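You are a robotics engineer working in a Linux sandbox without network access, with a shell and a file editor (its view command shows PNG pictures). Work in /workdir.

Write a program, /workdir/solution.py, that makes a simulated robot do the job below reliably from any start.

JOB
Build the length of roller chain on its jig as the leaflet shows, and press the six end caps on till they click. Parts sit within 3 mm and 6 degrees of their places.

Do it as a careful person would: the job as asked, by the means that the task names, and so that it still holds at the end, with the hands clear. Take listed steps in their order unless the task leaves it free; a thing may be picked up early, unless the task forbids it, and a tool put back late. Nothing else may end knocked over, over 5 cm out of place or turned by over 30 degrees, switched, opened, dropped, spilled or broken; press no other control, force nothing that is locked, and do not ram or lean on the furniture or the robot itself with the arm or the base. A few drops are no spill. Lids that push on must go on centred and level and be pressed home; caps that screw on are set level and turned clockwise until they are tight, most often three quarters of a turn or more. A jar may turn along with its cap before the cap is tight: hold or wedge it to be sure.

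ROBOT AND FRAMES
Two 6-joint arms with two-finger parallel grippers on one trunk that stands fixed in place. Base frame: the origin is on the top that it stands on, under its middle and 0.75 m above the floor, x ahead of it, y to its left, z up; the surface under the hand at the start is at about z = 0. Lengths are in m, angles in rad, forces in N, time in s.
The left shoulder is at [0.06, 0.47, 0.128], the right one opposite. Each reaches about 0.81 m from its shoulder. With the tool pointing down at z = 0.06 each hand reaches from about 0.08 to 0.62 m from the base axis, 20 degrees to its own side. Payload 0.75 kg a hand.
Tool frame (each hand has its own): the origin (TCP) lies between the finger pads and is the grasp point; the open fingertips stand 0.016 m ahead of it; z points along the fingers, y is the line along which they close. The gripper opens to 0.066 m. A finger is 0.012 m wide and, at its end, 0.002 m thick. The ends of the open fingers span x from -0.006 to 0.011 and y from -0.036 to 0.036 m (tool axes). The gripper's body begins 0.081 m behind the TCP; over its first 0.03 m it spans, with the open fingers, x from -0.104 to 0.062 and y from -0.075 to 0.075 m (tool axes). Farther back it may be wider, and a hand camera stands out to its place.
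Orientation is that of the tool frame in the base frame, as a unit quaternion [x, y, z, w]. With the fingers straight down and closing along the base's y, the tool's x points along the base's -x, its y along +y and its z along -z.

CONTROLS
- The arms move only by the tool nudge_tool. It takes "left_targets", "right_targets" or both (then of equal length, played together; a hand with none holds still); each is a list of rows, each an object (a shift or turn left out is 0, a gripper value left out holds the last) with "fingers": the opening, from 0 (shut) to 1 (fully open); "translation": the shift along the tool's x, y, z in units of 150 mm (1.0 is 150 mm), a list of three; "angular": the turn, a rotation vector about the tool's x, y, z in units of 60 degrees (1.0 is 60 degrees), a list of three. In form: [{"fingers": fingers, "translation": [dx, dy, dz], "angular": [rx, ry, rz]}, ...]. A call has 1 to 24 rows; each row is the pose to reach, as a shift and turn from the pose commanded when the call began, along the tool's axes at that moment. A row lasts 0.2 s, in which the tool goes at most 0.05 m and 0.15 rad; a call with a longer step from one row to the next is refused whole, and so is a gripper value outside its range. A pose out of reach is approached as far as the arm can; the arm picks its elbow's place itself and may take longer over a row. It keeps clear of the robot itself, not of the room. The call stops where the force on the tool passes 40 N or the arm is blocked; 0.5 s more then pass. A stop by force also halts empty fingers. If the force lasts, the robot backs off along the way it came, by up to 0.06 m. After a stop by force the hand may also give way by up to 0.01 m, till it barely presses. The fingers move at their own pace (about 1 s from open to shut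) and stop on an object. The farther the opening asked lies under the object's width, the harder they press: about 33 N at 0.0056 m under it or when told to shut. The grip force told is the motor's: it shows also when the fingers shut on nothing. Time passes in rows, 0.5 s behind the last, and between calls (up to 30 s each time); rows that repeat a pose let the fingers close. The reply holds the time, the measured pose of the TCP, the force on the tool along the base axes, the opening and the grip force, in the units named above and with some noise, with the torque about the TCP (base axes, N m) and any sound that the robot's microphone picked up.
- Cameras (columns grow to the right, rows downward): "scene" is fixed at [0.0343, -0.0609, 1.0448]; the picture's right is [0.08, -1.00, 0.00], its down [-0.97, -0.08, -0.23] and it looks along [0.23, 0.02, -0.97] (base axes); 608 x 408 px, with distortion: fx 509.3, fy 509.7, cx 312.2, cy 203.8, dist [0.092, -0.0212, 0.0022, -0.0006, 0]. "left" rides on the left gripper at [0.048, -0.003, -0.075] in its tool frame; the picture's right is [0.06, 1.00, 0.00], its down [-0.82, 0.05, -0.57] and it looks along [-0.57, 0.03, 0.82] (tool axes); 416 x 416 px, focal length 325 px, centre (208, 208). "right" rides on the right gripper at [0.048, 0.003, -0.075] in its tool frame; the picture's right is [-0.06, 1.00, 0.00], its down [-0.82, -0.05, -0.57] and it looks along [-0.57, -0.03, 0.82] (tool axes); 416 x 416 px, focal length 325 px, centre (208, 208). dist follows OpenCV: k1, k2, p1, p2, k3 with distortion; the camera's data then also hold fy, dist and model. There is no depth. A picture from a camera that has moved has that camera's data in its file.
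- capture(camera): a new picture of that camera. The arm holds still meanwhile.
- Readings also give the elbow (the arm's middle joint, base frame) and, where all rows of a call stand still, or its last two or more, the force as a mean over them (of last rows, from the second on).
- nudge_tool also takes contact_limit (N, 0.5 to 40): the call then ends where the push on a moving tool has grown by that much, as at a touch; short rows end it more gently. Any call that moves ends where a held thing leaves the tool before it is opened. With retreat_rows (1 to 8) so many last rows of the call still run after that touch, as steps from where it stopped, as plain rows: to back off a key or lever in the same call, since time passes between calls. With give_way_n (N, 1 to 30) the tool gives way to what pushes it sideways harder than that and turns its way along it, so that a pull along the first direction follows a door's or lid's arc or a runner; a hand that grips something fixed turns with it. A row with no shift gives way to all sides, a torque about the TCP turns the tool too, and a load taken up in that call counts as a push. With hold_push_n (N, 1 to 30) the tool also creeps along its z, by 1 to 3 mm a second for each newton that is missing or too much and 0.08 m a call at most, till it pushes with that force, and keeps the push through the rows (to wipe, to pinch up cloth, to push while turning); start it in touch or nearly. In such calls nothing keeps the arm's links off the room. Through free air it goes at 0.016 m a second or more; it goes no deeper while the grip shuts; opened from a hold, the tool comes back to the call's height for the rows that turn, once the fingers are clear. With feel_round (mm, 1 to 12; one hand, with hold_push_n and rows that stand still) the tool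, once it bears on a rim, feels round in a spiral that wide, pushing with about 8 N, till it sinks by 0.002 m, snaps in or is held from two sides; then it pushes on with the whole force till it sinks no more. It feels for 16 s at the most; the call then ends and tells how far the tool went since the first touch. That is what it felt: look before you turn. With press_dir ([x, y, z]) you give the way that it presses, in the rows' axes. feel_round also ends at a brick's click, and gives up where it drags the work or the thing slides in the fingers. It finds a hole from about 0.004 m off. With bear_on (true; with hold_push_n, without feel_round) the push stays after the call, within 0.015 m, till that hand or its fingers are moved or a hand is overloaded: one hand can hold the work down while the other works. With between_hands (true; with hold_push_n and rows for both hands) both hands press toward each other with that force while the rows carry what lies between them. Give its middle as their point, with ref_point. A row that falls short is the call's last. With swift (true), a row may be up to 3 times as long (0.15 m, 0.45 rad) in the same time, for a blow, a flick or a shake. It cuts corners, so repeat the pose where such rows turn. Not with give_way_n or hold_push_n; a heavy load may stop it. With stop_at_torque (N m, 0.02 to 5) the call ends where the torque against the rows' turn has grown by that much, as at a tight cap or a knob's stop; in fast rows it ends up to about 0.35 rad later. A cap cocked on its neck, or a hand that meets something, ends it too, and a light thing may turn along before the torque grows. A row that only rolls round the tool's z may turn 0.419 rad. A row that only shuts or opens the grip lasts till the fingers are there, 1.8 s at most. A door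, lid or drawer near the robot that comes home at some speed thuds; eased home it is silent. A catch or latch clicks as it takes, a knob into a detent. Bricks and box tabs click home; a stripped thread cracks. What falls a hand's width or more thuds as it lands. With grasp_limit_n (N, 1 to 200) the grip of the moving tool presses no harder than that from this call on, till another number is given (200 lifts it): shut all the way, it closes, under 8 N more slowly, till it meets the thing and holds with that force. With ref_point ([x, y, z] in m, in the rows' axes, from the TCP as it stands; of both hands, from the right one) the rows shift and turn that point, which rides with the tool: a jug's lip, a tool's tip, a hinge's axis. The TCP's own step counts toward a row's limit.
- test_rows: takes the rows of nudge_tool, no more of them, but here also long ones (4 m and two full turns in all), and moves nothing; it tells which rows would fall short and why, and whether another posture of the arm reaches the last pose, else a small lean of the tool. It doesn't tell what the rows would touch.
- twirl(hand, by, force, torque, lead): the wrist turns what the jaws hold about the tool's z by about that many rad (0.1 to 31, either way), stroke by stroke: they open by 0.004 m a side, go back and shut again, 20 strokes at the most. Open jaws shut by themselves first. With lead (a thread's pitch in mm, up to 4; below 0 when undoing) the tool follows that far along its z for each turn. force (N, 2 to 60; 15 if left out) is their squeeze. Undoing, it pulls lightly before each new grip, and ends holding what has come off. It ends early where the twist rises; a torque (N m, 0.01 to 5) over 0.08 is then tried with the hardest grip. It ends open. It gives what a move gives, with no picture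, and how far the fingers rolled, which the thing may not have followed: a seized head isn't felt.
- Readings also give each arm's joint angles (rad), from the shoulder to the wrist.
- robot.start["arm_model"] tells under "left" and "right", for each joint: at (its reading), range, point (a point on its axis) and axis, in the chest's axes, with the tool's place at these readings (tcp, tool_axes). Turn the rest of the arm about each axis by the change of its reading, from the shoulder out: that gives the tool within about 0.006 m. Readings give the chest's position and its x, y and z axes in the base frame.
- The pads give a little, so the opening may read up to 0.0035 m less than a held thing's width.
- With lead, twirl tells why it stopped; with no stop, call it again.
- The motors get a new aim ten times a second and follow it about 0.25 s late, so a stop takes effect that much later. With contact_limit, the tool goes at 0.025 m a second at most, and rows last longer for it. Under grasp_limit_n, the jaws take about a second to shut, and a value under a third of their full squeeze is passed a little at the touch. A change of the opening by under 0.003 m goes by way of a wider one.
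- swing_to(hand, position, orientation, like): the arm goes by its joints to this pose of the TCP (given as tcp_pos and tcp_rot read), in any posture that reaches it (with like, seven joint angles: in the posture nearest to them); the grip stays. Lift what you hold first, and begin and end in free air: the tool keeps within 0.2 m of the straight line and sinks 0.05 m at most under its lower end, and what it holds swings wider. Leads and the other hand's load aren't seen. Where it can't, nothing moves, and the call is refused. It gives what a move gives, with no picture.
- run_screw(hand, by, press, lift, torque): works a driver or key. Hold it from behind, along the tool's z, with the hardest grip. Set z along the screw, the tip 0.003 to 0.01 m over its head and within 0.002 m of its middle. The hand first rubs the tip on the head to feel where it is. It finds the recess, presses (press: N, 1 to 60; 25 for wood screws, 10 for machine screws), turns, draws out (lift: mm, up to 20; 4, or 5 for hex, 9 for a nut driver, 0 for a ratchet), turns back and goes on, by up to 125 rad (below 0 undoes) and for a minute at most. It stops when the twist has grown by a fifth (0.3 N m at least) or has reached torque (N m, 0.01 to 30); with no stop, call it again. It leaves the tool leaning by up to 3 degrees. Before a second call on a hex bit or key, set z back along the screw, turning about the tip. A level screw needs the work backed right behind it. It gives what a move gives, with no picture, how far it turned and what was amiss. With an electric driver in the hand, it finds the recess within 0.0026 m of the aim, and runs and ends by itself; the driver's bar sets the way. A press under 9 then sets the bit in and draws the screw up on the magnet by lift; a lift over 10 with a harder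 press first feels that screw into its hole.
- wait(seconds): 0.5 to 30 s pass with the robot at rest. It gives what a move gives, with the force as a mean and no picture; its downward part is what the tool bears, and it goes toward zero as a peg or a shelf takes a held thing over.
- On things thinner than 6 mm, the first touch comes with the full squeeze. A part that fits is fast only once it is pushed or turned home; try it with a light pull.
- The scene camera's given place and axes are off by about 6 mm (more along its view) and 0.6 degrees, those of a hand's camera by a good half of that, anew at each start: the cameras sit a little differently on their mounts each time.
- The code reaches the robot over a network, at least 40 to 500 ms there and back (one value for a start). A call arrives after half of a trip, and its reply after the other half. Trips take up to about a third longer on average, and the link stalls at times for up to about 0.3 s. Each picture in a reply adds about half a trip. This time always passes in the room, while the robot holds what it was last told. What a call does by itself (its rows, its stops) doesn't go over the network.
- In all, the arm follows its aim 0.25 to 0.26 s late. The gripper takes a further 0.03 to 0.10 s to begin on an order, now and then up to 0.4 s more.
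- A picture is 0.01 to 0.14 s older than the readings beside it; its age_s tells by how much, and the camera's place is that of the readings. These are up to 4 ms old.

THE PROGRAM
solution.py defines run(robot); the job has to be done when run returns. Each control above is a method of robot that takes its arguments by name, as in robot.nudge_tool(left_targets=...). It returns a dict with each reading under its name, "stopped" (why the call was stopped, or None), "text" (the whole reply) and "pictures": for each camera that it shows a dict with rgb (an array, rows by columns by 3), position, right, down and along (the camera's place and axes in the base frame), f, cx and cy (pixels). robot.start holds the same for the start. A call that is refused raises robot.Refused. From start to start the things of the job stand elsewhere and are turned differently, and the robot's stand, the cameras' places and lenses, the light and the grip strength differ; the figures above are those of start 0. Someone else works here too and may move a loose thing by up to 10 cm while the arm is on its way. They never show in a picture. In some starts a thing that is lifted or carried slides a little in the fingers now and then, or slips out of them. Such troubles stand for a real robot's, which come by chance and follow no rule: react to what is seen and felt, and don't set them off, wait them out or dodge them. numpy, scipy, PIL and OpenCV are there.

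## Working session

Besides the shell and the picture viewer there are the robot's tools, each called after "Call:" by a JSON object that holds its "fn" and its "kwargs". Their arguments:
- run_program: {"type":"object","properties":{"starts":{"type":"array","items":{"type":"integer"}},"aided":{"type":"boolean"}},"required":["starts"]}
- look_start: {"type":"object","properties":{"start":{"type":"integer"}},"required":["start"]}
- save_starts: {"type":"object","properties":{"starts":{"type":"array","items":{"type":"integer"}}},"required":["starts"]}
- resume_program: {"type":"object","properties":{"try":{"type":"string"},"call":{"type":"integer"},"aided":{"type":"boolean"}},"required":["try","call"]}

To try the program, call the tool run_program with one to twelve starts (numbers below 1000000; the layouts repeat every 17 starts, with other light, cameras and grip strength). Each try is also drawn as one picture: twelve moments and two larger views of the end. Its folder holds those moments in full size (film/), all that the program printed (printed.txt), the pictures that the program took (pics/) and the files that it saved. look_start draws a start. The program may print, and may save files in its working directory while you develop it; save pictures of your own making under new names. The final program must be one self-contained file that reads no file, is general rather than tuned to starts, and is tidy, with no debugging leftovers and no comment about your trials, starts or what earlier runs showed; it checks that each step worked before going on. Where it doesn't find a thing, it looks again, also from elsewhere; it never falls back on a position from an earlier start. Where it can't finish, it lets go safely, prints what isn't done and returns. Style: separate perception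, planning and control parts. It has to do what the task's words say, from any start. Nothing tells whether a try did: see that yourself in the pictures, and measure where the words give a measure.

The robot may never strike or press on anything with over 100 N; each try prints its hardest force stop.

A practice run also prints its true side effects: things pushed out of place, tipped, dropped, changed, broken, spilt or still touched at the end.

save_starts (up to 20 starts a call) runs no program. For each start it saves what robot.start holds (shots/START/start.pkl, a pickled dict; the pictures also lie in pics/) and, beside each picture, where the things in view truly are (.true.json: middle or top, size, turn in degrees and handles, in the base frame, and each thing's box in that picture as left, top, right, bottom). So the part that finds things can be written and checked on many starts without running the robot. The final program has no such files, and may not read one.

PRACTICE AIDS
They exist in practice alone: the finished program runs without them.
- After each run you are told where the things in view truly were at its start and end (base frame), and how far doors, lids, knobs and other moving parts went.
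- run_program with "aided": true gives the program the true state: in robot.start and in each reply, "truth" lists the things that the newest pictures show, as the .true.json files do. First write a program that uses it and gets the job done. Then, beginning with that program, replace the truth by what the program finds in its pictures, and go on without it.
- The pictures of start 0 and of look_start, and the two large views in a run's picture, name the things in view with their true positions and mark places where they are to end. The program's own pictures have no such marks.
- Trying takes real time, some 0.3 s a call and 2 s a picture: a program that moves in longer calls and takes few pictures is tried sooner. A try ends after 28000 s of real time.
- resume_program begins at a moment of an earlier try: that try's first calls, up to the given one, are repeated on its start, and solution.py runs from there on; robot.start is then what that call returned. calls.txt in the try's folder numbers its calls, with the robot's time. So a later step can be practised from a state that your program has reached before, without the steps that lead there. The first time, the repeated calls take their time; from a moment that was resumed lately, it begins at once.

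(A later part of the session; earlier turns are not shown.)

```bash
cd /workdir; cat src/h_planning.py src/hh_moves.py
```

```text
# ======================================================================================================
# Planning: room for the arms, routes and places to look from
# ======================================================================================================

# Balls that cover a finger and the hand's body, with a margin that grows away from the fingertips (mm, tool axes).
FINGER_BALLS = np.array([(x, y, z, radius) for z, far, near, y, radius in (
    (15.6, -1.2, 6.7, 1.0, 1.0), (12.5, -1.8, 6.8, 1.8, 2.2), (8, -2.6, 6.8, 2.9, 3.6), (2, -3.6, 6.9, 4.4, 5.2),
    (-6, -5, 7, 6.3, 7.2), (-16, -7, 7.2, 9, 9.5), (-28, -9.5, 8.5, 12.5, 12), (-44, -12, 11, 15.5, 15.5),
    (-63, -9, 9, 16, 19)) for x in (far, near)]) * MM
BODY_BALLS = np.array([(x, y, -90, 26) for x in (-9, 9) for y in (-62, -37, -12, 12, 37, 62)]
                      + [(x, y, z, 31) for x, z in ((-72, -127), (-89, -114)) for y in (-7, 7)]
                      + [(0, 0, -125, 41), (0, 0, -165, 45), (0, 0, -200, 50), (51, 0, -80, 19), (34, 0, -82, 15),
                         (-46, 0, -132, 24), (-36, 0, -101, 21)]) * MM
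FOREARM_RADIUS, UPPER_ARM_RADIUS = 0.05, 0.052
BASE_GUARD = post_shape('arm base', (103, 85))        # the robot keeps its fingers out of this,
GUARD_DOUBT = 19 * MM                                 # and in some postures up to so far from it
BODY_LEEWAY = 7 * MM                                  # by which the balls of the hand's body may reach into it
CLEAR_HEIGHT = 0.18         # nothing on the table but the leaflet reaches so high
SIGHT_ANGLE = 28 * DEG      # between the fingers and the middle of what they leave free of the picture


def hand_balls(opening, load=None):
    """Balls in the tool's frame; a load is a Thing whose pose is given in that frame."""
    finger = FINGER_BALLS + [0, opening / 2, 0, 0]
    held = [] if load is None else [np.column_stack([carry(load.pose, load.shape.balls[:, :3]), load.shape.balls[:, 3]])]
    return np.vstack([finger, finger * [1, -1, 1, 1], BODY_BALLS] + held)


def guard_room(kin, tools, balls):
    """For each of these read poses of the tool, the room that the hand has to what the robot keeps it out of."""
    guard = Thing(BASE_GUARD, pose([*kin.shoulder[:2], 0.1]))       # lifted off the table
    own = balls[:2 * len(FINGER_BALLS) + len(BODY_BALLS)]
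    radii = own[:, 3] - BODY_LEEWAY * (np.arange(len(own)) >= 2 * len(FINGER_BALLS))
    return gaps(np.array([carry(T, own[:, :3]) for T in tools]) + 0.1 * UP, radii, [guard]).min(1)


def room(kin, path, balls, things):
    """For each posture of the path, the least room that hand and forearm have to the things and to the robot."""
    chains, things = [kin.chain(q) for q in path], list(things) + BODY[:1]
    elbows, wrists = (np.array([chain[1][i] for chain in chains]) for i in (2, 3))
    forearm = wrists[:, None] + np.linspace(0.2, 1, 5)[:, None] * (elbows - wrists)[:, None]
    true = np.array([carry(kin.tool(q), balls[:, :3]) for q in path])
    read = np.array([carry(chain[0], balls[:, :3]) for chain in chains])
    upper = np.array([rot_z(kin.sign * q[0]) @ rot_y(q[1]) @ UP for q in path])[:, None]
    along = np.clip(((read - kin.shoulder) * upper).sum(2), 0, UPPER_ARM[2])[..., None]
    return np.min([gaps(true, balls[:, 3], things).min(1), guard_room(kin, [chain[0] for chain in chains], balls),
                   gaps(forearm, FOREARM_RADIUS, things).min(1),
                   (norm(read - kin.shoulder - along * upper) - balls[:, 3]).min(1) - UPPER_ARM_RADIUS], 0)


def strain(kin, q):
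    """What a posture costs: near full stretch, a joint's end or a straight wrist the arm is less exact."""
    stretch = norm(kin.chain(q)[1][3] - kin.shoulder)
    spare = np.minimum(q - JOINT_LOW, JOINT_HIGH - q)
    return (max(stretch - 0.54, 0) / 0.035) ** 2 + (np.maximum(1 - spare / 0.12, 0) ** 2).sum() \
        + (max(0.6 - q[4], 0) / 0.3) ** 2


def within_reach(kin, T):
    """The joint angles for this pose; where it is out of reach, those for a pose nearer to the shoulder."""
    wrist = T[:3, 3] - HAND_LENGTH * T[:3, 2] - kin.shoulder
    out = np.hypot(wrist[0], wrist[1])
    most = np.sqrt(max((WRIST_REACH - 0.008) ** 2 - wrist[2] ** 2, 0.01))
    return np.clip(kin.solve(shifted(T, wrist * [1, 1, 0] * min(most / out - 1, 0)), False), JOINT_LOW, JOINT_HIGH)


def rise(kin, q, balls, height):
    """The postures from q up to where the hand and its load are wholly above this height. Close to the arm's base
    they veer away from it."""
    T = kin.tool(q)
    lack = height - (carry(T, balls[:, :3])[:, 2] - balls[:, 3]).min()
    if lack <= 0:
        return [q]
    heights, away = np.linspace(0, lack, int(lack / 0.02) + 2)[1:], unit((T[:3, 3] - kin.shoulder) * [1, 1, 0])
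    spare = guard_room(kin, [shifted(kin.read_pose(q), h * UP) for h in heights], balls)
    veers = np.minimum(1.3 * max(GUARD_DOUBT - spare.min(), 0), 0.5 * heights)
    return [q] + [within_reach(kin, shifted(T, h * UP + veer * away)) for h, veer in zip(heights, veers)]


def in_rows(kin, postures, step=0.03, turn=0.1):
    """A path through the postures, cut into rows that are no longer than this."""
    postures = np.array(postures)
    lengths = [0.0]
    for a, b in zip(postures, postures[1:]):
        twists = np.array([kin.jacobian(q) @ (b - a) for q in (a, (a + b) / 2, b)])
        lengths.append(lengths[-1] + max(norm(twists[:, :3]).max() / step, norm(twists[:, 3:]).max() / turn,
                                         np.abs(b - a).max() / turn / 1.5, 1e-6))
    marks = np.linspace(0, lengths[-1], int(np.ceil(lengths[-1])) + 1)[1:]
    return np.column_stack([np.interp(marks, lengths, joint) for joint in postures.T])


def route(kin, start, goal, balls, things):
    """Rows that go up, over everything and down to the goal, or None. Close postures are joined directly."""
    def clear(postures, margin, floor):
        path = in_rows(kin, postures, 0.012, 0.06)
        lowest = min((carry(kin.tool(q), balls[:, :3])[:, 2] - balls[:, 3]).min() for q in path)
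        ends = room(kin, [postures[0], postures[-1]], balls, things).min()
        return lowest > floor and room(kin, path, balls, things).min() > min(margin, ends - 0.002)

    if norm(kin.tool(start)[:3, 3] - kin.tool(goal)[:3, 3]) < 0.06 and clear([start, goal], 0.012, 0):
        return in_rows(kin, [start, goal])
    up, down = rise(kin, start, balls, CLEAR_HEIGHT + 0.01), rise(kin, goal, balls, CLEAR_HEIGHT + 0.01)[::-1]
    for attempt in range(150):
        stray = min(attempt, 30) / 30 * (CHANCE.normal(size=6) * [0.3, 0.25, 0.3, 0.4, 0.4, 0.6] - [0, 0.3, 0, 0, 0, 0])
        over = [up[-1], np.clip((up[-1] + down[0]) / 2 + stray, JOINT_LOW, JOINT_HIGH), down[0]]
        if clear(over, 0.015, CLEAR_HEIGHT - 0.012):
            return in_rows(kin, up + over + down)
    return None


def viewpoints(kin, q_now, target, height, things, earlier, tilts=(8, 22, 36), roll_worth=0.0, across=(0, 0, 0)):
    """Postures with the hand at this height from which the camera sees the target, best first: from another side
    than in the earlier views, as much across the given direction as it can, and with one of the tilts if it can."""
    options = []
    for azimuth, tilt in grid(np.arange(-180, 180, 22.5), [*tilts, max(tilts) + 12]) * DEG:
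        turn = hand_turn(azimuth, tilt - SIGHT_ANGLE)
        sight = turn @ [-np.sin(SIGHT_ANGLE), 0, np.cos(SIGHT_ANGLE)]
        to_eye = turn @ kin.mount()[:3, 3]
        eye = target + sight * (height + to_eye[2] - target[2]) / sight[2]
        q = kin.solve(pose(eye - to_eye, turn))
        if q is not None:
            news = min([angle_between(sight, target - view.eye) + roll_worth * angle_between(turn[:, 1], view.tool[:3, 1])
                        for view in earlier] + [0.7 + roll_worth])
            hidden = any(thing.hides(target[None], eye, 0.004)[0] for thing in things
                         if thing.distance(target[None])[0] > 0.012)
            options.append((0.05 * np.abs(q - q_now).max() + 0.1 * strain(kin, q) + 2 * (sight @ across) ** 2 + hidden - news
                            + 0.6 * (tilt > (max(tilts) + 1) * DEG) + 0.04 * CHANCE.random(), tuple(q)))
    balls = hand_balls(FULL_OPENING)
    return (np.array(q) for _, q in sorted(options) if room(kin, [np.array(q)], balls, things)[0] > 0.012)


# ======================================================================================================
# Planning: grasps, and the moves that take a part to its slot
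# ======================================================================================================

EYE_IN_TOOL = np.array([48, 0, -75]) * MM


class Grasp:
    """A way to hold a part: the pads close on a point in it, which lies so deep along the fingers (mm). With a roll,
    the hand comes from the part's side."""

    def __init__(self, point, azimuth, lean, depth, width, cost, roll=0.0):
        self.pinch = np.array([0.175 * depth, 0, depth]) * MM
        self.pose = pose(np.array(point) * MM, rot_x(roll) @ hand_turn(azimuth * DEG, lean * DEG)) @ pose(-self.pinch)
        self.width, self.at_tips = width * MM, depth > 15.5
        x, _, z = inverse(self.pose)[:3, 3] - EYE_IN_TOOL
        self.cost = cost + min(max(7 - np.arctan2(-x, z) / DEG, 0) / 4, 1.5) ** 2       # the feet should be in sight


def grasps(height, azimuth, width, leans, best_lean, depths, cost, offsets=(0,), roll=0.0):
    return [Grasp((x, 0, height), azimuth, lean, depth, width, cost + min(((lean - best_lean) / 35) ** 2, 2) + 0.4 * i, roll)
            for lean in leans for i, depth in enumerate(depths) for x in offsets]


def turns(count, flips):
    return [pose(turn=rot_z(2 * np.pi * i / count)) @ flip for i in range(count) for flip in flips]


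ENDS, SIDES_ON = 90, 0      # the azimuths at which the fingers close along a link and across it
GRASPS = {
    PIN_LINK: grasps(60, ENDS, 37.1, range(-35, 76, 10), 33, (4, 12, 14.5), 0)
    + grasps(45, ENDS, 37.1, range(35, 76, 10), 40, (4, 12, 14.5), 0.2)
    + grasps(80, ENDS, 37.1, range(-35, 76, 10), 25, (4, 12, 14.5), 0.6)
    + grasps(105, ENDS, 37.1, range(-35, 76, 10), 20, (4, 12, 15), 1.5)
    + grasps(45, ENDS, 37.1, (-120, -105, -90, -75, -60, -50, 85, 100, 115), 0, (13,), -1),
    INNER_LINK: grasps(7, ENDS, 47.4, range(-45, 66, 10), 25, (11.5, 13.5), 0)
    + grasps(7, SIDES_ON, 15.7, range(-30, 46, 15), 0, (11.5, 13.5), 0.5)
    + grasps(7, SIDES_ON, 15.7, range(-60, 61, 15), 0, (13,), 1.5, (-16, 16))
    + grasps(7, SIDES_ON, 14, (-20, 0, 20, 40), 0, (13,), 0, (0, -12, 12), QUARTER),
    OUTER_PLATE: grasps(1.1, SIDES_ON, 15.7, range(-30, 46, 10), 0, (12,), 0)
    + grasps(1.1, SIDES_ON, 15.7, (0,), 0, (15.6,), 1.5) + grasps(1.1, ENDS, 47.4, range(-30, 31, 15), 0, (15.6,), 2.5)
    + grasps(1.1, ENDS, 47.4, (-60, -45, 45, 60), 0, (12.5,), 1)
    + [grasp for roll in (90, 70) for grasp in grasps(1.1, SIDES_ON, 2.2, (0, 15), 0, (19,), 2, (0,), roll * DEG)],
    ROLLER: grasps(96, SIDES_ON, 20.5, range(-45, 76, 10), 5, (4, 9.5), 0),
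    END_CAP: grasps(8.5, SIDES_ON, 15.8, range(-40, 66, 10), 5, (12, 13.5), 0)
    + grasps(6.5, SIDES_ON, 15.8, [*range(-150, -115, 5), *range(125, 151, 5)], 0, (13.5,), 0)}
# How the shut fingertips may be set on a part to press it down.
PRESSES = {shape: grasps(top + 3.5, ENDS, 0, range(35, 76, 10), 45, (16.6,), 0)
           for shape, top in ((PIN_LINK, 11.1), (INNER_LINK, 14), (OUTER_PLATE, 2.2))}
PRESSES[END_CAP] = grasps(14.7, SIDES_ON, 0, (0, 10), 0, (16.6,), 0) + grasps(17, SIDES_ON, 0, (20, 35), 0, (16.6,), 1)
SYMMETRIES = {shape: turns(count, [pose()] + [shape.flip] * flips) for shape, count, flips in (
    (PIN_LINK, 2, False), (INNER_LINK, 2, True), (OUTER_PLATE, 2, True), (ROLLER, 16, True), (END_CAP, 16, False))}
# How a part may be set down on the way: its turn and the yaws to try.
WAYSIDE_RESTS = {PIN_LINK: [(rot_x(92.2 * DEG), range(0, 360, 30)), (np.eye(3), range(0, 180, 30))],
                 OUTER_PLATE: [(np.eye(3), range(0, 180, 30)), (rot_x(QUARTER), range(0, 180, 45))],
                 INNER_LINK: [(np.eye(3), range(0, 180, 30)), (rot_x(QUARTER), range(0, 180, 45))],
                 ROLLER: [(np.eye(3), [0])], END_CAP: [(np.eye(3), [0]), (rot_x(103 * DEG), range(0, 360, 45))]}
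PICK_SPARES, RELEASE_SPARE = (18 * MM, 8 * MM, 4 * MM), 7 * MM      # how much wider than the part the fingers stand
HOVER = 22 * MM
EXTRA_MOVE = 3.0
STRAYING = 3 * MM * circle(np.arange(8) * np.pi / 4)        # how far beside its goal a hand may come down


class Hold:
    """A hand at a site: the part's pose there, the fingers' opening, and how far above that pose the hand stops."""

    def __init__(self, cost, T=None, opening=0.0, short=0.0):
        self.cost, self.pose, self.opening, self.short = cost, T, opening, short


class Site:
    """A place where a part is taken up or set down. It goes straight up or down there by the lift."""

    def __init__(self, shape, T, things, shunned=(), slot=None, risk=0.0):
        self.shape, self.pose, self.slot, self.shunned, self.risk = shape, T, slot, shunned, risk
        self.things = things
        self.lift = HOVER + (0.01 if slot is None else slot.depth)
        self.most_fall = 0.0 if slot is None else max(slot.depth - 0.035, 0)
        self.spares = PICK_SPARES if slot is None else (RELEASE_SPARE,)
        self.known_reaches, self.known_holds = {}, {}

    def reaches(self, kin, grasp):
        """The like poses of the part that the arm reaches with this grasp, as (cost, pose), the cheapest first."""
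        if (kin, grasp) not in self.known_reaches:
            found = []
            for T in self.pose @ np.array(SYMMETRIES[self.shape]):
                tool = T @ grasp.pose
                if tool[2, 2] < -0.25 and abs(tool[2, 1]) < 0.38:
                    high = kin.solve(shifted(tool, self.lift * UP))
                    low = None if high is None else kin.solve(tool)
                    if low is not None and np.abs(high - low).max() < 1:
                        failures = sum(side == kin.side and norm(to_twist(inverse(failed) @ tool) * SHUN_SCALE) < 1
                                       for side, failed in self.shunned)
                        found.append((max(strain(kin, high), strain(kin, low)) + 10 * tool[2, 1] ** 2 + 2.5 * failures
                                      + self.risk, T))
            self.known_reaches[kin, grasp] = sorted(found, key=lambda entry: entry[0])
        return self.known_reaches[kin, grasp]

    def least_cost(self, kin, grasp):
        return min([cost for cost, _ in self.reaches(kin, grasp)[:1]] + [np.inf])

    def hold(self, kin, grasp):
        """The best hold with this grasp that has room."""
        if (kin, grasp) not in self.known_holds:
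            best = Hold(np.inf)
            for (cost, T), (i, spare) in itertools.product(self.reaches(kin, grasp), enumerate(self.spares)):
                if cost + 0.7 * i < best.cost:
                    hold = self.try_hold(kin, T, grasp.pose, min(grasp.width + spare, FULL_OPENING))
                    hold.cost += cost + 0.7 * i
                    best = min(best, hold, key=lambda option: option.cost)
            self.known_holds[kin, grasp] = best
        return self.known_holds[kin, grasp]

    def try_hold(self, kin, T, grasp_pose, opening, grace=0.0):
        """What it costs in room and in fall to come down to the part at this pose, or to leave from it."""
        heights = np.linspace(0, self.lift, int(self.lift / 0.008) + 2)
        path = [kin.solve(shifted(T @ grasp_pose, height * UP)) for height in heights]
        if any(q is None for q in path):
            return Hold(np.inf)
        bare, laden = hand_balls(opening), hand_balls(opening, Thing(self.shape, inverse(grasp_pose)))
        things = around(self.things, carry(T, self.shape.middle), None, 0.35) + [Thing(self.shape, T)]
        tight = room(kin, path, bare, things) < -0.5 * MM - grace
        lowest = np.flatnonzero(tight).max() + 2 if tight.any() else 0
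        if lowest >= len(path) or heights[lowest] > self.most_fall + 5 * grace * bool(self.most_fall):
            return Hold(np.inf)
        upper = rise(kin, path[-1], laden, CLEAR_HEIGHT + 0.01)
        if min(room(kin, upper, laden, things[:-1]).min(), room(kin, upper, bare, things).min()) < -grace:
            return Hold(np.inf)
        wide = bare + np.outer(np.clip((0.01 - bare[:, 2]) * 0.12, 0, 0.009), [0, 0, 0, 1])
        squeeze = max(-room(kin, path[lowest::2] + upper, wide, things).min(), 0)
        tips = bare[bare[:, 2] > 0]
        graze = gaps(carry(kin.tool(path[lowest]), tips[:, :3]) + STRAYING[:, None], tips[:, 3], things[:-1]).min()
        doubt = max(1 - guard_room(kin, map(kin.read_pose, path[lowest::2] + upper), bare).min() / GUARD_DOUBT, 0)
        return Hold((squeeze / 0.006) ** 2 + (min(graze + 0.5 * MM, 0) / MM) ** 2 + 8 * doubt ** 2
                    + 2 * heights[lowest] / (self.most_fall + MM), T, opening, heights[lowest])


SHUN_SCALE = np.array([1 / 0.025] * 3 + [1 / 0.3] * 3)


class Move:
    """One hand takes a part from one site to another."""

    def __init__(self, cost, kin=None, grasp=None, start=None, end=None):
        self.cost, self.kin, self.grasp, self.start, self.end = cost, kin, grasp, start, end
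        self.part = self.slot = None


def best_move(kins, start, end, limit=np.inf):
    options = [(grasp.cost + start.least_cost(kin, grasp), kin, grasp) for kin in kins for grasp in GRASPS[start.shape]]
    options = [(cost + end.least_cost(kin, grasp), kin, grasp) for cost, kin, grasp in options if cost < limit]
    best = Move(np.inf)
    for bound, kin, grasp in sorted(options, key=lambda option: option[0]):
        if bound >= min(best.cost, limit):
            break
        cost = grasp.cost + start.hold(kin, grasp).cost
        if cost < min(best.cost, limit) and cost + end.hold(kin, grasp).cost < best.cost:
            best = Move(cost + end.hold(kin, grasp).cost, kin, grasp, start, end)
    return best


def waysides(shape, rests, things, near, shunned=()):
    """Sites on the bare table where a part can wait for another grasp: between the arms, or near a given point."""
    points = grid(np.arange(0.12, 0.45, 0.02), np.arange(-0.4, 0.41, 0.02), [0.02])
    free = np.min([thing.distance(points * [1, 1, 0] + height * UP) for thing in things for height in (0.005, 0.1)], 0)
    spots = []
    for y in (0, 0, near[1] / 4, -near[1] / 8, near[1] / 2):
        merit = np.minimum(free, 0.075) - 0.25 * np.abs(points[:, 1] - y) - 0.08 * np.abs(points[:, 0] - 0.22) \
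            - (free < 0.04) - sum(norm(points - spot) < 0.055 for spot in spots + [near])
        spots.append(points[merit.argmax()])
    poses = [pose(spot * [1, 1, 0], rot_z(yaw * DEG)) @ resting(shape, turn, shape.middle[2])
             for turn, yaws in rests for spot in spots for yaw in yaws]
    return [Site(shape, T, things, shunned, risk=2.0 * (shape is PIN_LINK and T[2, 2] > 0.5)) for T in poses
            if min(thing.distance(carry(T, shape.balls[:, :3])).min() for thing in things) > 0.022]


def plan_set_down(kin, held, width, tool, things):
    """A move that sets down a part which lies thus in the fingers: squarely if it can, else as it hangs."""
    actual = Grasp((0, 0, 0), 0, 0, 0, width / MM, 0)
    actual.pose = inverse(held.pose)
    best = Move(np.inf)
    for rests in (WAYSIDE_RESTS[held.shape], [(hand_turn(0, 0) @ held.pose[:3, :3], range(0, 360, 45))]):
        for site in waysides(held.shape, rests, things, tool[:3, 3]) if best.kin is None else ():
            site.most_fall = 0.02
            if best.cost > 1 and site.least_cost(kin, actual) < best.cost and site.hold(kin, actual).cost < best.cost:
                best = Move(site.hold(kin, actual).cost, kin, actual, None, site)
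    return best


def plan_press(kins, slot, things):
    """A move of the shut fingertips down onto the slot's part."""
    site = Site(slot.shape, slot.pose, [thing for thing in things if thing is not slot], slot=slot)
    return min([Move(np.inf)] + [Move(press.cost + site.hold(kin, press).cost, kin, press, None, site)
                                 for kin in kins for press in PRESSES.get(slot.shape, ())], key=lambda move: move.cost)


def plan_part(kins, part, slot, slots, things, shunned):
    """The first move of the best way to fill the slot with the part: straight there, or by way of a wayside. A pin
    link can also go by way of another of the slots: into an empty one, or after the link in a filled one has moved on."""
    things = [thing for thing in things if thing is not part]
    start, end = Site(part.shape, part.pose, things, shunned), Site(part.shape, slot.pose, things, shunned, slot)
    best = best_move(kins, start, end)
    for other in slots:
        if other.shape is part.shape is PIN_LINK and other is not slot and best.cost > EXTRA_MOVE:
            rest = [thing for thing in things if thing is not other]
            move = best_move(kins, start, Site(part.shape, other.pose, rest, shunned, other))
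            if other.filled:
                onward = best_move(kins, Site(part.shape, other.pose, rest + [part], shunned),
                                   Site(part.shape, slot.pose, rest + [part], shunned, slot))
                move, onward.cost, onward.part = onward, move.cost + onward.cost + EXTRA_MOVE, other
            best = min(best, move, key=lambda option: option.cost)
    stops = waysides(part.shape, WAYSIDE_RESTS[part.shape], things, part.middle, shunned) if best.cost > EXTRA_MOVE else ()
    for count, wayside in enumerate(stops):
        if best.cost < EXTRA_MOVE + 1 + 0.25 * count:
            break
        second = best_move(kins, wayside, end, best.cost - EXTRA_MOVE)
        first = best_move(kins, start, wayside, best.cost - EXTRA_MOVE - second.cost) if second.kin else second
        if first.cost + second.cost + EXTRA_MOVE < best.cost:
            best = Move(first.cost + second.cost + EXTRA_MOVE, first.kin, first.grasp, start, wayside)
    if best.kin is not None:
        best.part, best.slot = best.part or part, best.end.slot or slot
    return best


def plan_step(kins, scene, things, shunned, latest):
    """The next move towards filling one of the slots that are due, or None. Parts and slots are paired across the
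    table; the part that was last set down goes first."""
    slots = sorted(scene.due, key=lambda slot: slot.middle[1])
    parts = sorted((part for part in scene.loose if part.shape is slots[0].shape), key=lambda part: part.middle[1])
    pairs = list(zip(parts, slots))[::-1]
    pairs = [pair for pair in [latest] if pair and pair[0] in parts and pair[1] in slots] + pairs
    best = Move(np.inf)
    for part, slot in pairs:
        best = min(best, plan_part(kins, part, slot, scene.slots, things, shunned), key=lambda move: move.cost)
        if best.cost < 3 * EXTRA_MOVE:
            break
    return best if best.kin else None
```

```bash
cd /workdir; cat src/i_control.py src/j_hand.py
```

```text
# ======================================================================================================
# Control: the arms
# ======================================================================================================

DRAG = np.array([0.003, 0.008, 0.0065, 0.002, 0.0015, 0.001])       # how far a sliding joint trails its aim
STICK = np.array([0.0055, 0.014, 0.012, 0.0055, 0.0055, 0.0055])    # how far it may lie from it at rest
ROW_SHIFT, ROW_TURN, MOST_ROWS = 0.15, np.pi / 3, 24


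class Arm:
    """Moves one hand to true poses. It keeps count of how far each motor's aim leads its joint (the slack)."""

    def __init__(self, rig, kinematics):
        self.rig, self.kin, self.side = rig, kinematics, kinematics.side
        self.q, self.slack = np.zeros(6), np.zeros(6)
        self.opening = FULL_OPENING

    def read(self, reply):
        turn = Rotation.from_quat(reply[self.side + '_tcp_rot']).as_matrix()
        self.moved_to(self.kin.refine(np.delete(reply[self.side + '_joint angles'], 2),
                                      np.array(reply[self.side + '_tcp_pos']), turn, 0.001))
        self.opening = reply[self.side + '_opening']

    def moved_to(self, q):
        self.slack, self.q = self.slack - (q - self.q) * self.q.any(), q

    def look(self):
        picture = self.rig.call('capture', camera=self.side)['pictures'][self.side]
        T = camera_pose(picture) @ inverse(self.kin.given_mount)
        self.moved_to(self.kin.refine(self.q, T[:3, 3], T[:3, :3], 0.0001))
        return View(picture, self.kin, self.q, self.opening)

    @property
    def tool(self):
        return self.kin.tool(self.q)

    def send(self, aims, opening=None, touching=False, **options):
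        """Plays these joint aims, one a row. Returns whether the call ran to its end."""
        start, before = inverse(self.kin.read_pose(self.q + self.slack)), self.q
        rows = []
        for aim in aims:
            twist = to_twist(start @ self.kin.read_pose(aim))
            rows.append({'translation': (twist[:3] / ROW_SHIFT).tolist(), 'angular': (twist[3:] / ROW_TURN).tolist()})
            if opening is not None:
                rows[-1]['fingers'] = float(np.clip(opening / FULL_OPENING, 0, 1))
        reply = self.rig.call('nudge_tool', **{self.side + '_targets': rows}, **options)
        if reply['stopped'] or 'out of reach' in reply['text']:
            self.slack = np.zeros(6)
            return False
        self.slack = aims[-1] - self.q
        if not touching:
            way, last = np.sign(self.q - before), aims[-1] - aims[max(len(aims) - 3, 0)]
            slid = (np.abs(self.q - before) > 0.0025) & (way * last >= 0)
            self.slack = np.clip(self.slack + 0.45 * slid * (way * DRAG - self.slack), -1.2 * STICK, 1.2 * STICK)
        return True

    def follow(self, path, opening=None, touching=False, **options):
        """Goes through these joint angles, one a row, leading each joint by its drag."""
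        for first in range(0, len(path), MOST_ROWS - 1):
            aims, at, lead = [], self.q, self.slack
            for q in path[first:first + MOST_ROWS - 1]:
                moving = np.abs(q - at) > 0.25 * DRAG + 0.0007
                lead = np.where(moving, np.sign(q - at) * DRAG, lead if aims else 0)
                at = np.where(moving, q, at)
                aims.append(q + lead)
            if not self.send(aims + aims[-1:], opening, touching, **options):
                return False
        return True

    def line(self, goal, step=0.02, turn=0.1, **options):
        """A straight move, in rows of this length and this turn."""
        start = self.tool
        twist = to_twist(inverse(start) @ goal)
        count = int(np.ceil(max(norm(twist[:3]) / step, norm(twist[3:]) / turn, 1)))
        return self.follow([self.kin.solve(between(start, goal, (i + 1) / count), False) for i in range(count)],
                           **options)

    def miss(self, goal, points, dip=False):
        """How far points that ride with the tool lie from where the goal puts them; with dip, as they will
        lie once the shoulder alone has brought them to the goal's height."""
        q = self.q + (self.dip_to(goal, points) if dip else 0)
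        return carry(self.kin.tool(q), points) - carry(goal, points)

    def dip_to(self, goal, points):
        """The shoulder's turn that brings the points to the goal's height."""
        shoulder = np.array([0, 0.01, 0, 0, 0, 0])
        now, turned, wanted = (carry(T, points)[:, 2].mean() for T in (self.tool, self.kin.tool(self.q + shoulder), goal))
        return shoulder * (wanted - now) / (turned - now)

    def aim(self, goal, points):
        """Brings the points over their places with the wrist alone, whose steps are the finest."""
        urge = np.zeros(3)
        for within in np.linspace(0.35, 1.2, 18) * MM:
            miss = self.miss(goal, points, True)[:, :2]
            if norm(miss).max() < within:
                break
            now = carry(self.tool, points)
            slopes = np.array([(carry(self.kin.tool(self.q + 1e-3 * step), points) - now)[:, :2].ravel() / 1e-3
                               for step in np.eye(6)[3:]]).T
            turn = np.linalg.solve(slopes.T @ slopes + 0.008 ** 2 * np.eye(3), -slopes.T @ miss.ravel())
            moving = np.abs(turn) * np.abs(slopes).max(0) > 0.4 * within
            lead = np.sign(turn) * np.maximum(np.abs(turn) + DRAG[3:], 0.6 * STICK[3:]) + urge * (urge * turn > 0)
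            before = self.q
            self.send([self.q + np.r_[0, 0, 0, lead * moving]] * 2)
            stuck = moving & (np.sign(turn) * (self.q - before)[3:] < 0.3 * np.abs(turn))
            urge = np.where(stuck, urge * (urge * turn > 0) + 0.0013 * np.sign(turn), 0.5 * urge)

    def dip(self, goal, points, urge=1.0):
        """Lowers the points to the goal's height with the shoulder alone, so that the aim is kept. An arm that is
        stretched far sticks more, and needs more urge."""
        turn = self.dip_to(goal, points)
        count = min(int(abs(self.miss(goal, points)[:, 2].mean()) / (1.5 * MM)) + 2, MOST_ROWS - 1)
        lead = np.sign(turn) * DRAG * urge
        return self.send([self.q + lead + turn * min(i + 1, count) / count for i in range(count + 1)], touching=True)

    def relax(self):
        """Takes the motors' aims back to where the joints are, so that the hand no longer presses on anything."""
        self.send([self.q] * 2, touching=True)

    def set_fingers(self, opening):
        self.send([self.q + self.slack] * 2, opening, True)


class Rig:
    """The robot: both arms, kept up to date with every reply."""

    def __init__(self, robot, arm_type=Arm):
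        self.robot, self.clicks = robot, 0
        self.arms = [arm_type(self, Kinematics(side)) for side in SIDES]
        for arm in self.arms:
            arm.read(robot.start)
            arm.kin.given_mount = inverse(arm.kin.read_pose(arm.q)) @ camera_pose(robot.start['pictures'][arm.side])

    def call(self, name, **arguments):
        reply = getattr(self.robot, name)(**arguments)
        if 'left_tcp_pos' in reply:
            for arm in self.arms:
                arm.read(reply)
        self.clicks += 'snap' in str(reply.get('heard'))
        return reply


# ======================================================================================================
# Control: what a hand can do
# ======================================================================================================

PARKED = np.array([0.29, 0.45, 0.3])
LOOK_HEIGHT = 0.205
PAD_GIVE, SHUT = 1.2 * MM, 0.7 * MM
ENTERED = 4.5 * MM          # a part that has gone down so far is past the pins' tips or the holes' chamfers
WELL_ON = 20 * MM           # one that has gone down so far stays on its pins when it is let go
# Where to try next, beside the slot, when a part doesn't go on.
ENTRY_SHIFTS = np.vstack([np.zeros((3, 3)), 1.6 * MM * circle(np.array([0, 3, 1, 4, 2, 5]) * 60 * DEG),
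                          3 * MM * circle(np.array([0, 4, 2, 6, 1, 5, 3, 7]) * 45 * DEG)])


class Setback(Exception):
    """A step didn't work out."""


def expect(condition, complaint):
    if not condition:
        raise Setback(complaint)


def feet(shape, T):
    """The points of a part that first meet the jig or the pins when it comes down to this pose."""
    return np.array([[x * MM, 0, shape.high[2] * (T[2, 2] < -0.5)] for x in ([0] if shape.round else [PIN_X, -PIN_X])])


class Hand(Arm):
    """An arm that looks about, takes parts up and puts them down."""

    def __init__(self, rig, kinematics):
        super().__init__(rig, kinematics)
        self.held = self.grasp = None       # the part in the fingers, as a Thing in the tool's frame, and how it is held
        self.parked = False

    def rise(self):
        postures = rise(self.kin, self.q, hand_balls(self.opening, self.held), CLEAR_HEIGHT + 0.01)
        if len(postures) > 2:
            expect(self.follow(in_rows(self.kin, postures, 0.012)), 'stopped on the way up')

    def travel(self, goals, things, opening=FULL_OPENING):
        """Goes to the first of these postures to which there is a free way. Returns whether there was one."""
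        self.rise()
        for q in goals:
            path = route(self.kin, self.q, q, hand_balls(self.opening if self.held else opening, self.held), things)
            if path is not None:
                self.parked = False
                expect(self.follow(path, None if self.held else opening), 'stopped on the way')
                return True
        return False

    def come_down(self, T, things, opening):
        """Travels to above this pose and goes straight down to it."""
        q = self.kin.solve(T)
        expect(q is not None, 'out of reach')
        postures = rise(self.kin, q, hand_balls(opening, self.held), CLEAR_HEIGHT + 0.01)[::-1]
        expect(self.travel(postures[:1], things, opening), 'no free way')
        expect(self.follow(in_rows(self.kin, postures, 0.015)), 'stopped on the way down')

    def park(self, things):
        q = self.kin.solve(pose(PARKED * [1, -self.kin.sign, 1], hand_turn(0, 0)))
        expect(self.parked or self.travel([q], things), 'no free way')
        self.parked = True

    def look_at(self, target, things, earlier, height=LOOK_HEIGHT, **options):
        """A list with a view of the target from a new side; empty if there is no place to look from."""
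        earlier = [view for view in earlier if norm(view.eye - target) < SIGHT_RANGE and view.shows(target[None])[0]]
        places = itertools.islice(viewpoints(self.kin, self.q, target, height, things, earlier, **options), 3)
        return [self.look()] if self.travel(places, things) else []

    def look_round(self, target, things, **options):
        views = self.look_at(target, things, [], **options)
        return views + self.look_at(target, things, views, **options)

    def settle(self, goal, points, above=4 * MM, below=0.0):
        """Comes to just above the goal, aims the points at their places and lowers them to it, or beyond."""
        expect(self.line(shifted(goal, (above + 6 * MM) * UP), 6 * MM) and self.line(shifted(goal, above * UP), 2 * MM),
               'stopped close to the goal')
        self.aim(goal, points)
        expect(self.dip(shifted(goal, -below * UP), points), 'stopped at the goal')

    def take(self, goal, grasp, shape):
        """Closes the open fingers on the part at this pose of the tool. A part that is taken with the very
        fingertips lies flat on something, and they go down till they touch that."""
        pads = grasp.pinch + np.outer([0.5, -0.5], [0, max(grasp.width, 0.03), 0])
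        self.settle(goal, pads)
        miss, urge = self.miss(goal, pads).mean(0), 1.0
        for _ in range(4):
            note('settled', miss * 1000)
            if not (1.5 * MM < abs(miss[2]) < 6 * MM or norm(miss[:2]) > 2.2 * MM):
                break
            self.aim(goal, pads)
            self.dip(goal, pads, urge)
            before, miss = miss, self.miss(goal, pads).mean(0)
            urge = urge + 0.6 if miss[2] * before[2] > 0.6 * before[2] ** 2 else 1.0
        expect(norm(np.r_[miss[:2], max(miss[2], 0)]) < 3.5 * MM, 'the fingers do not get down to the %s' % shape.name)
        if grasp.at_tips:
            self.dip(shifted(goal, (max(miss[2], 0) - 3.5 * MM) * UP), pads)
            self.relax()
        wide = self.opening
        self.set_fingers(0)
        note('take', 'miss', self.miss(goal, pads).mean(0) * 1000, 'open', self.opening * 1000)
        if abs(self.opening + PAD_GIVE - grasp.width) > 2.5 * MM:
            self.set_fingers(wide)
            raise Setback('the fingers did not close on the %s' % shape.name)
        pinch = pose(grasp.pinch)
        askew = to_twist(inverse(self.tool @ pinch) @ goal @ pinch) * [1, 0, 1, 0, 1, 0]       # the pads true up the rest
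        self.held, self.grasp = Thing(shape, pinch @ from_twist(askew) @ inverse(grasp.pose @ pinch)), grasp

    def still_holds(self):
        """Whether the fingers' opening allows that they hold the part; of a very thin one it tells nothing."""
        return self.held is not None and (self.opening > SHUT or self.grasp.width < 4 * MM)

    def look_at_load(self):
        """Finds how the part lies in the fingers. Returns whether the picture and their opening bear that out."""
        expect(self.still_holds(), 'the %s has left the fingers' % self.held.shape.name)
        seen = in_hand(self.look(), self.held, self.grasp.pinch)
        note('in hand', round(seen.share, 2), to_twist(pose(-self.grasp.pinch) @ seen.pose @ self.grasp.pose @ pose(self.grasp.pinch)) * [1000, 1000, 1000, 57, 57, 57])
        enough = DOUBTFUL - 0.08 * (seen.strayed(self.held.pose) < 1.5 * MM)
        sure = seen.share > enough and abs(self.opening + PAD_GIVE - self.grasp.width) < 4 * MM
        if sure:
            self.held = seen
        return sure

    def check_hold(self):
        expect(self.look_at_load(), 'the %s does not show in the fingers' % self.held.shape.name)

    def goal(self, T, height=0.0):
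        """The tool's pose that puts the held part so far above this pose."""
        return shifted(T, height * UP) @ inverse(self.held.pose)

    def feet(self, T):
        """The held part's feet, in the tool's frame."""
        return carry(self.held.pose, feet(self.held.shape, T))

    def height_over(self, T):
        """How far the held part's highest foot is above where this pose has it."""
        return self.miss(self.goal(T), self.feet(T))[:, 2].max()

    def enter(self, entry):
        """Tries to start the held part on the pins, or in the holes, from this pose. Returns whether it went on."""
        self.settle(self.goal(entry), self.feet(entry), 3 * MM, 7 * MM)
        note('dip', self.miss(self.goal(entry), self.feet(entry)) * 1000)
        if self.height_over(entry) > -ENTERED - MM:
            self.dip(self.goal(entry, -12 * MM), self.feet(entry), 1.3)
        if not self.rig.clicks:
            self.check_hold()
        note('enter', self.miss(self.goal(entry), self.feet(entry)) * 1000)
        return self.rig.clicks > 0 or self.height_over(entry) < -ENTERED

    def put_on(self, T, depth, short):
        """Starts the held part so far above this pose and takes it down to it, or so far short of it. A cap has to
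        click and any other part has to go well down; else it is lifted off for another try."""
        self.rig.clicks = 0
        for shift in ENTRY_SHIFTS:
            entry = shifted(T, shift + depth * UP)
            entered = self.enter(entry)
            if entered and self.held.shape is END_CAP:
                entered = self.press(self.goal(T))
            elif entered:
                self.slide_down(self.goal(T, short or -1.5 * MM))
                entered = self.height_over(T) < max(depth - WELL_ON, 6 * MM)
            if entered:
                return
            self.line(shifted(self.tool, max(14 * MM, 9 * MM - self.height_over(entry)) * UP), 4 * MM)
            self.check_hold()
        raise Setback('the %s does not go on' % self.held.shape.name)

    def slide_down(self, goal):
        """Goes down to this pose of the tool, for as long as what it bears on gives way."""
        start = self.tool[2, 3] - goal[2, 3]
        for level in np.linspace(start, 0, max(int(np.ceil(start / 0.016)), 0) + 1)[1:]:
            free = self.line(shifted(goal, level * UP), 4 * MM, touching=True)
            if not free or self.tool[2, 3] - goal[2, 3] > level + 8 * MM:
                break
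        note('slid', start * 1000, self.miss(goal, np.zeros((1, 3)))[0] * 1000)

    def press(self, goal):
        """Presses beyond the goal, harder each time, till a click is heard. Returns whether it was."""
        for beyond in np.arange(2, 24, 3) * MM:
            if self.rig.clicks or not self.line(shifted(goal, -beyond * UP), 2 * MM, touching=True):
                break
        note('press', beyond * 1000, self.miss(goal, np.zeros((1, 3)))[0] * 1000)
        return self.rig.clicks > 0

    def release(self, opening):
        self.relax()
        self.set_fingers(opening)
        self.held = None
        self.rise()
```

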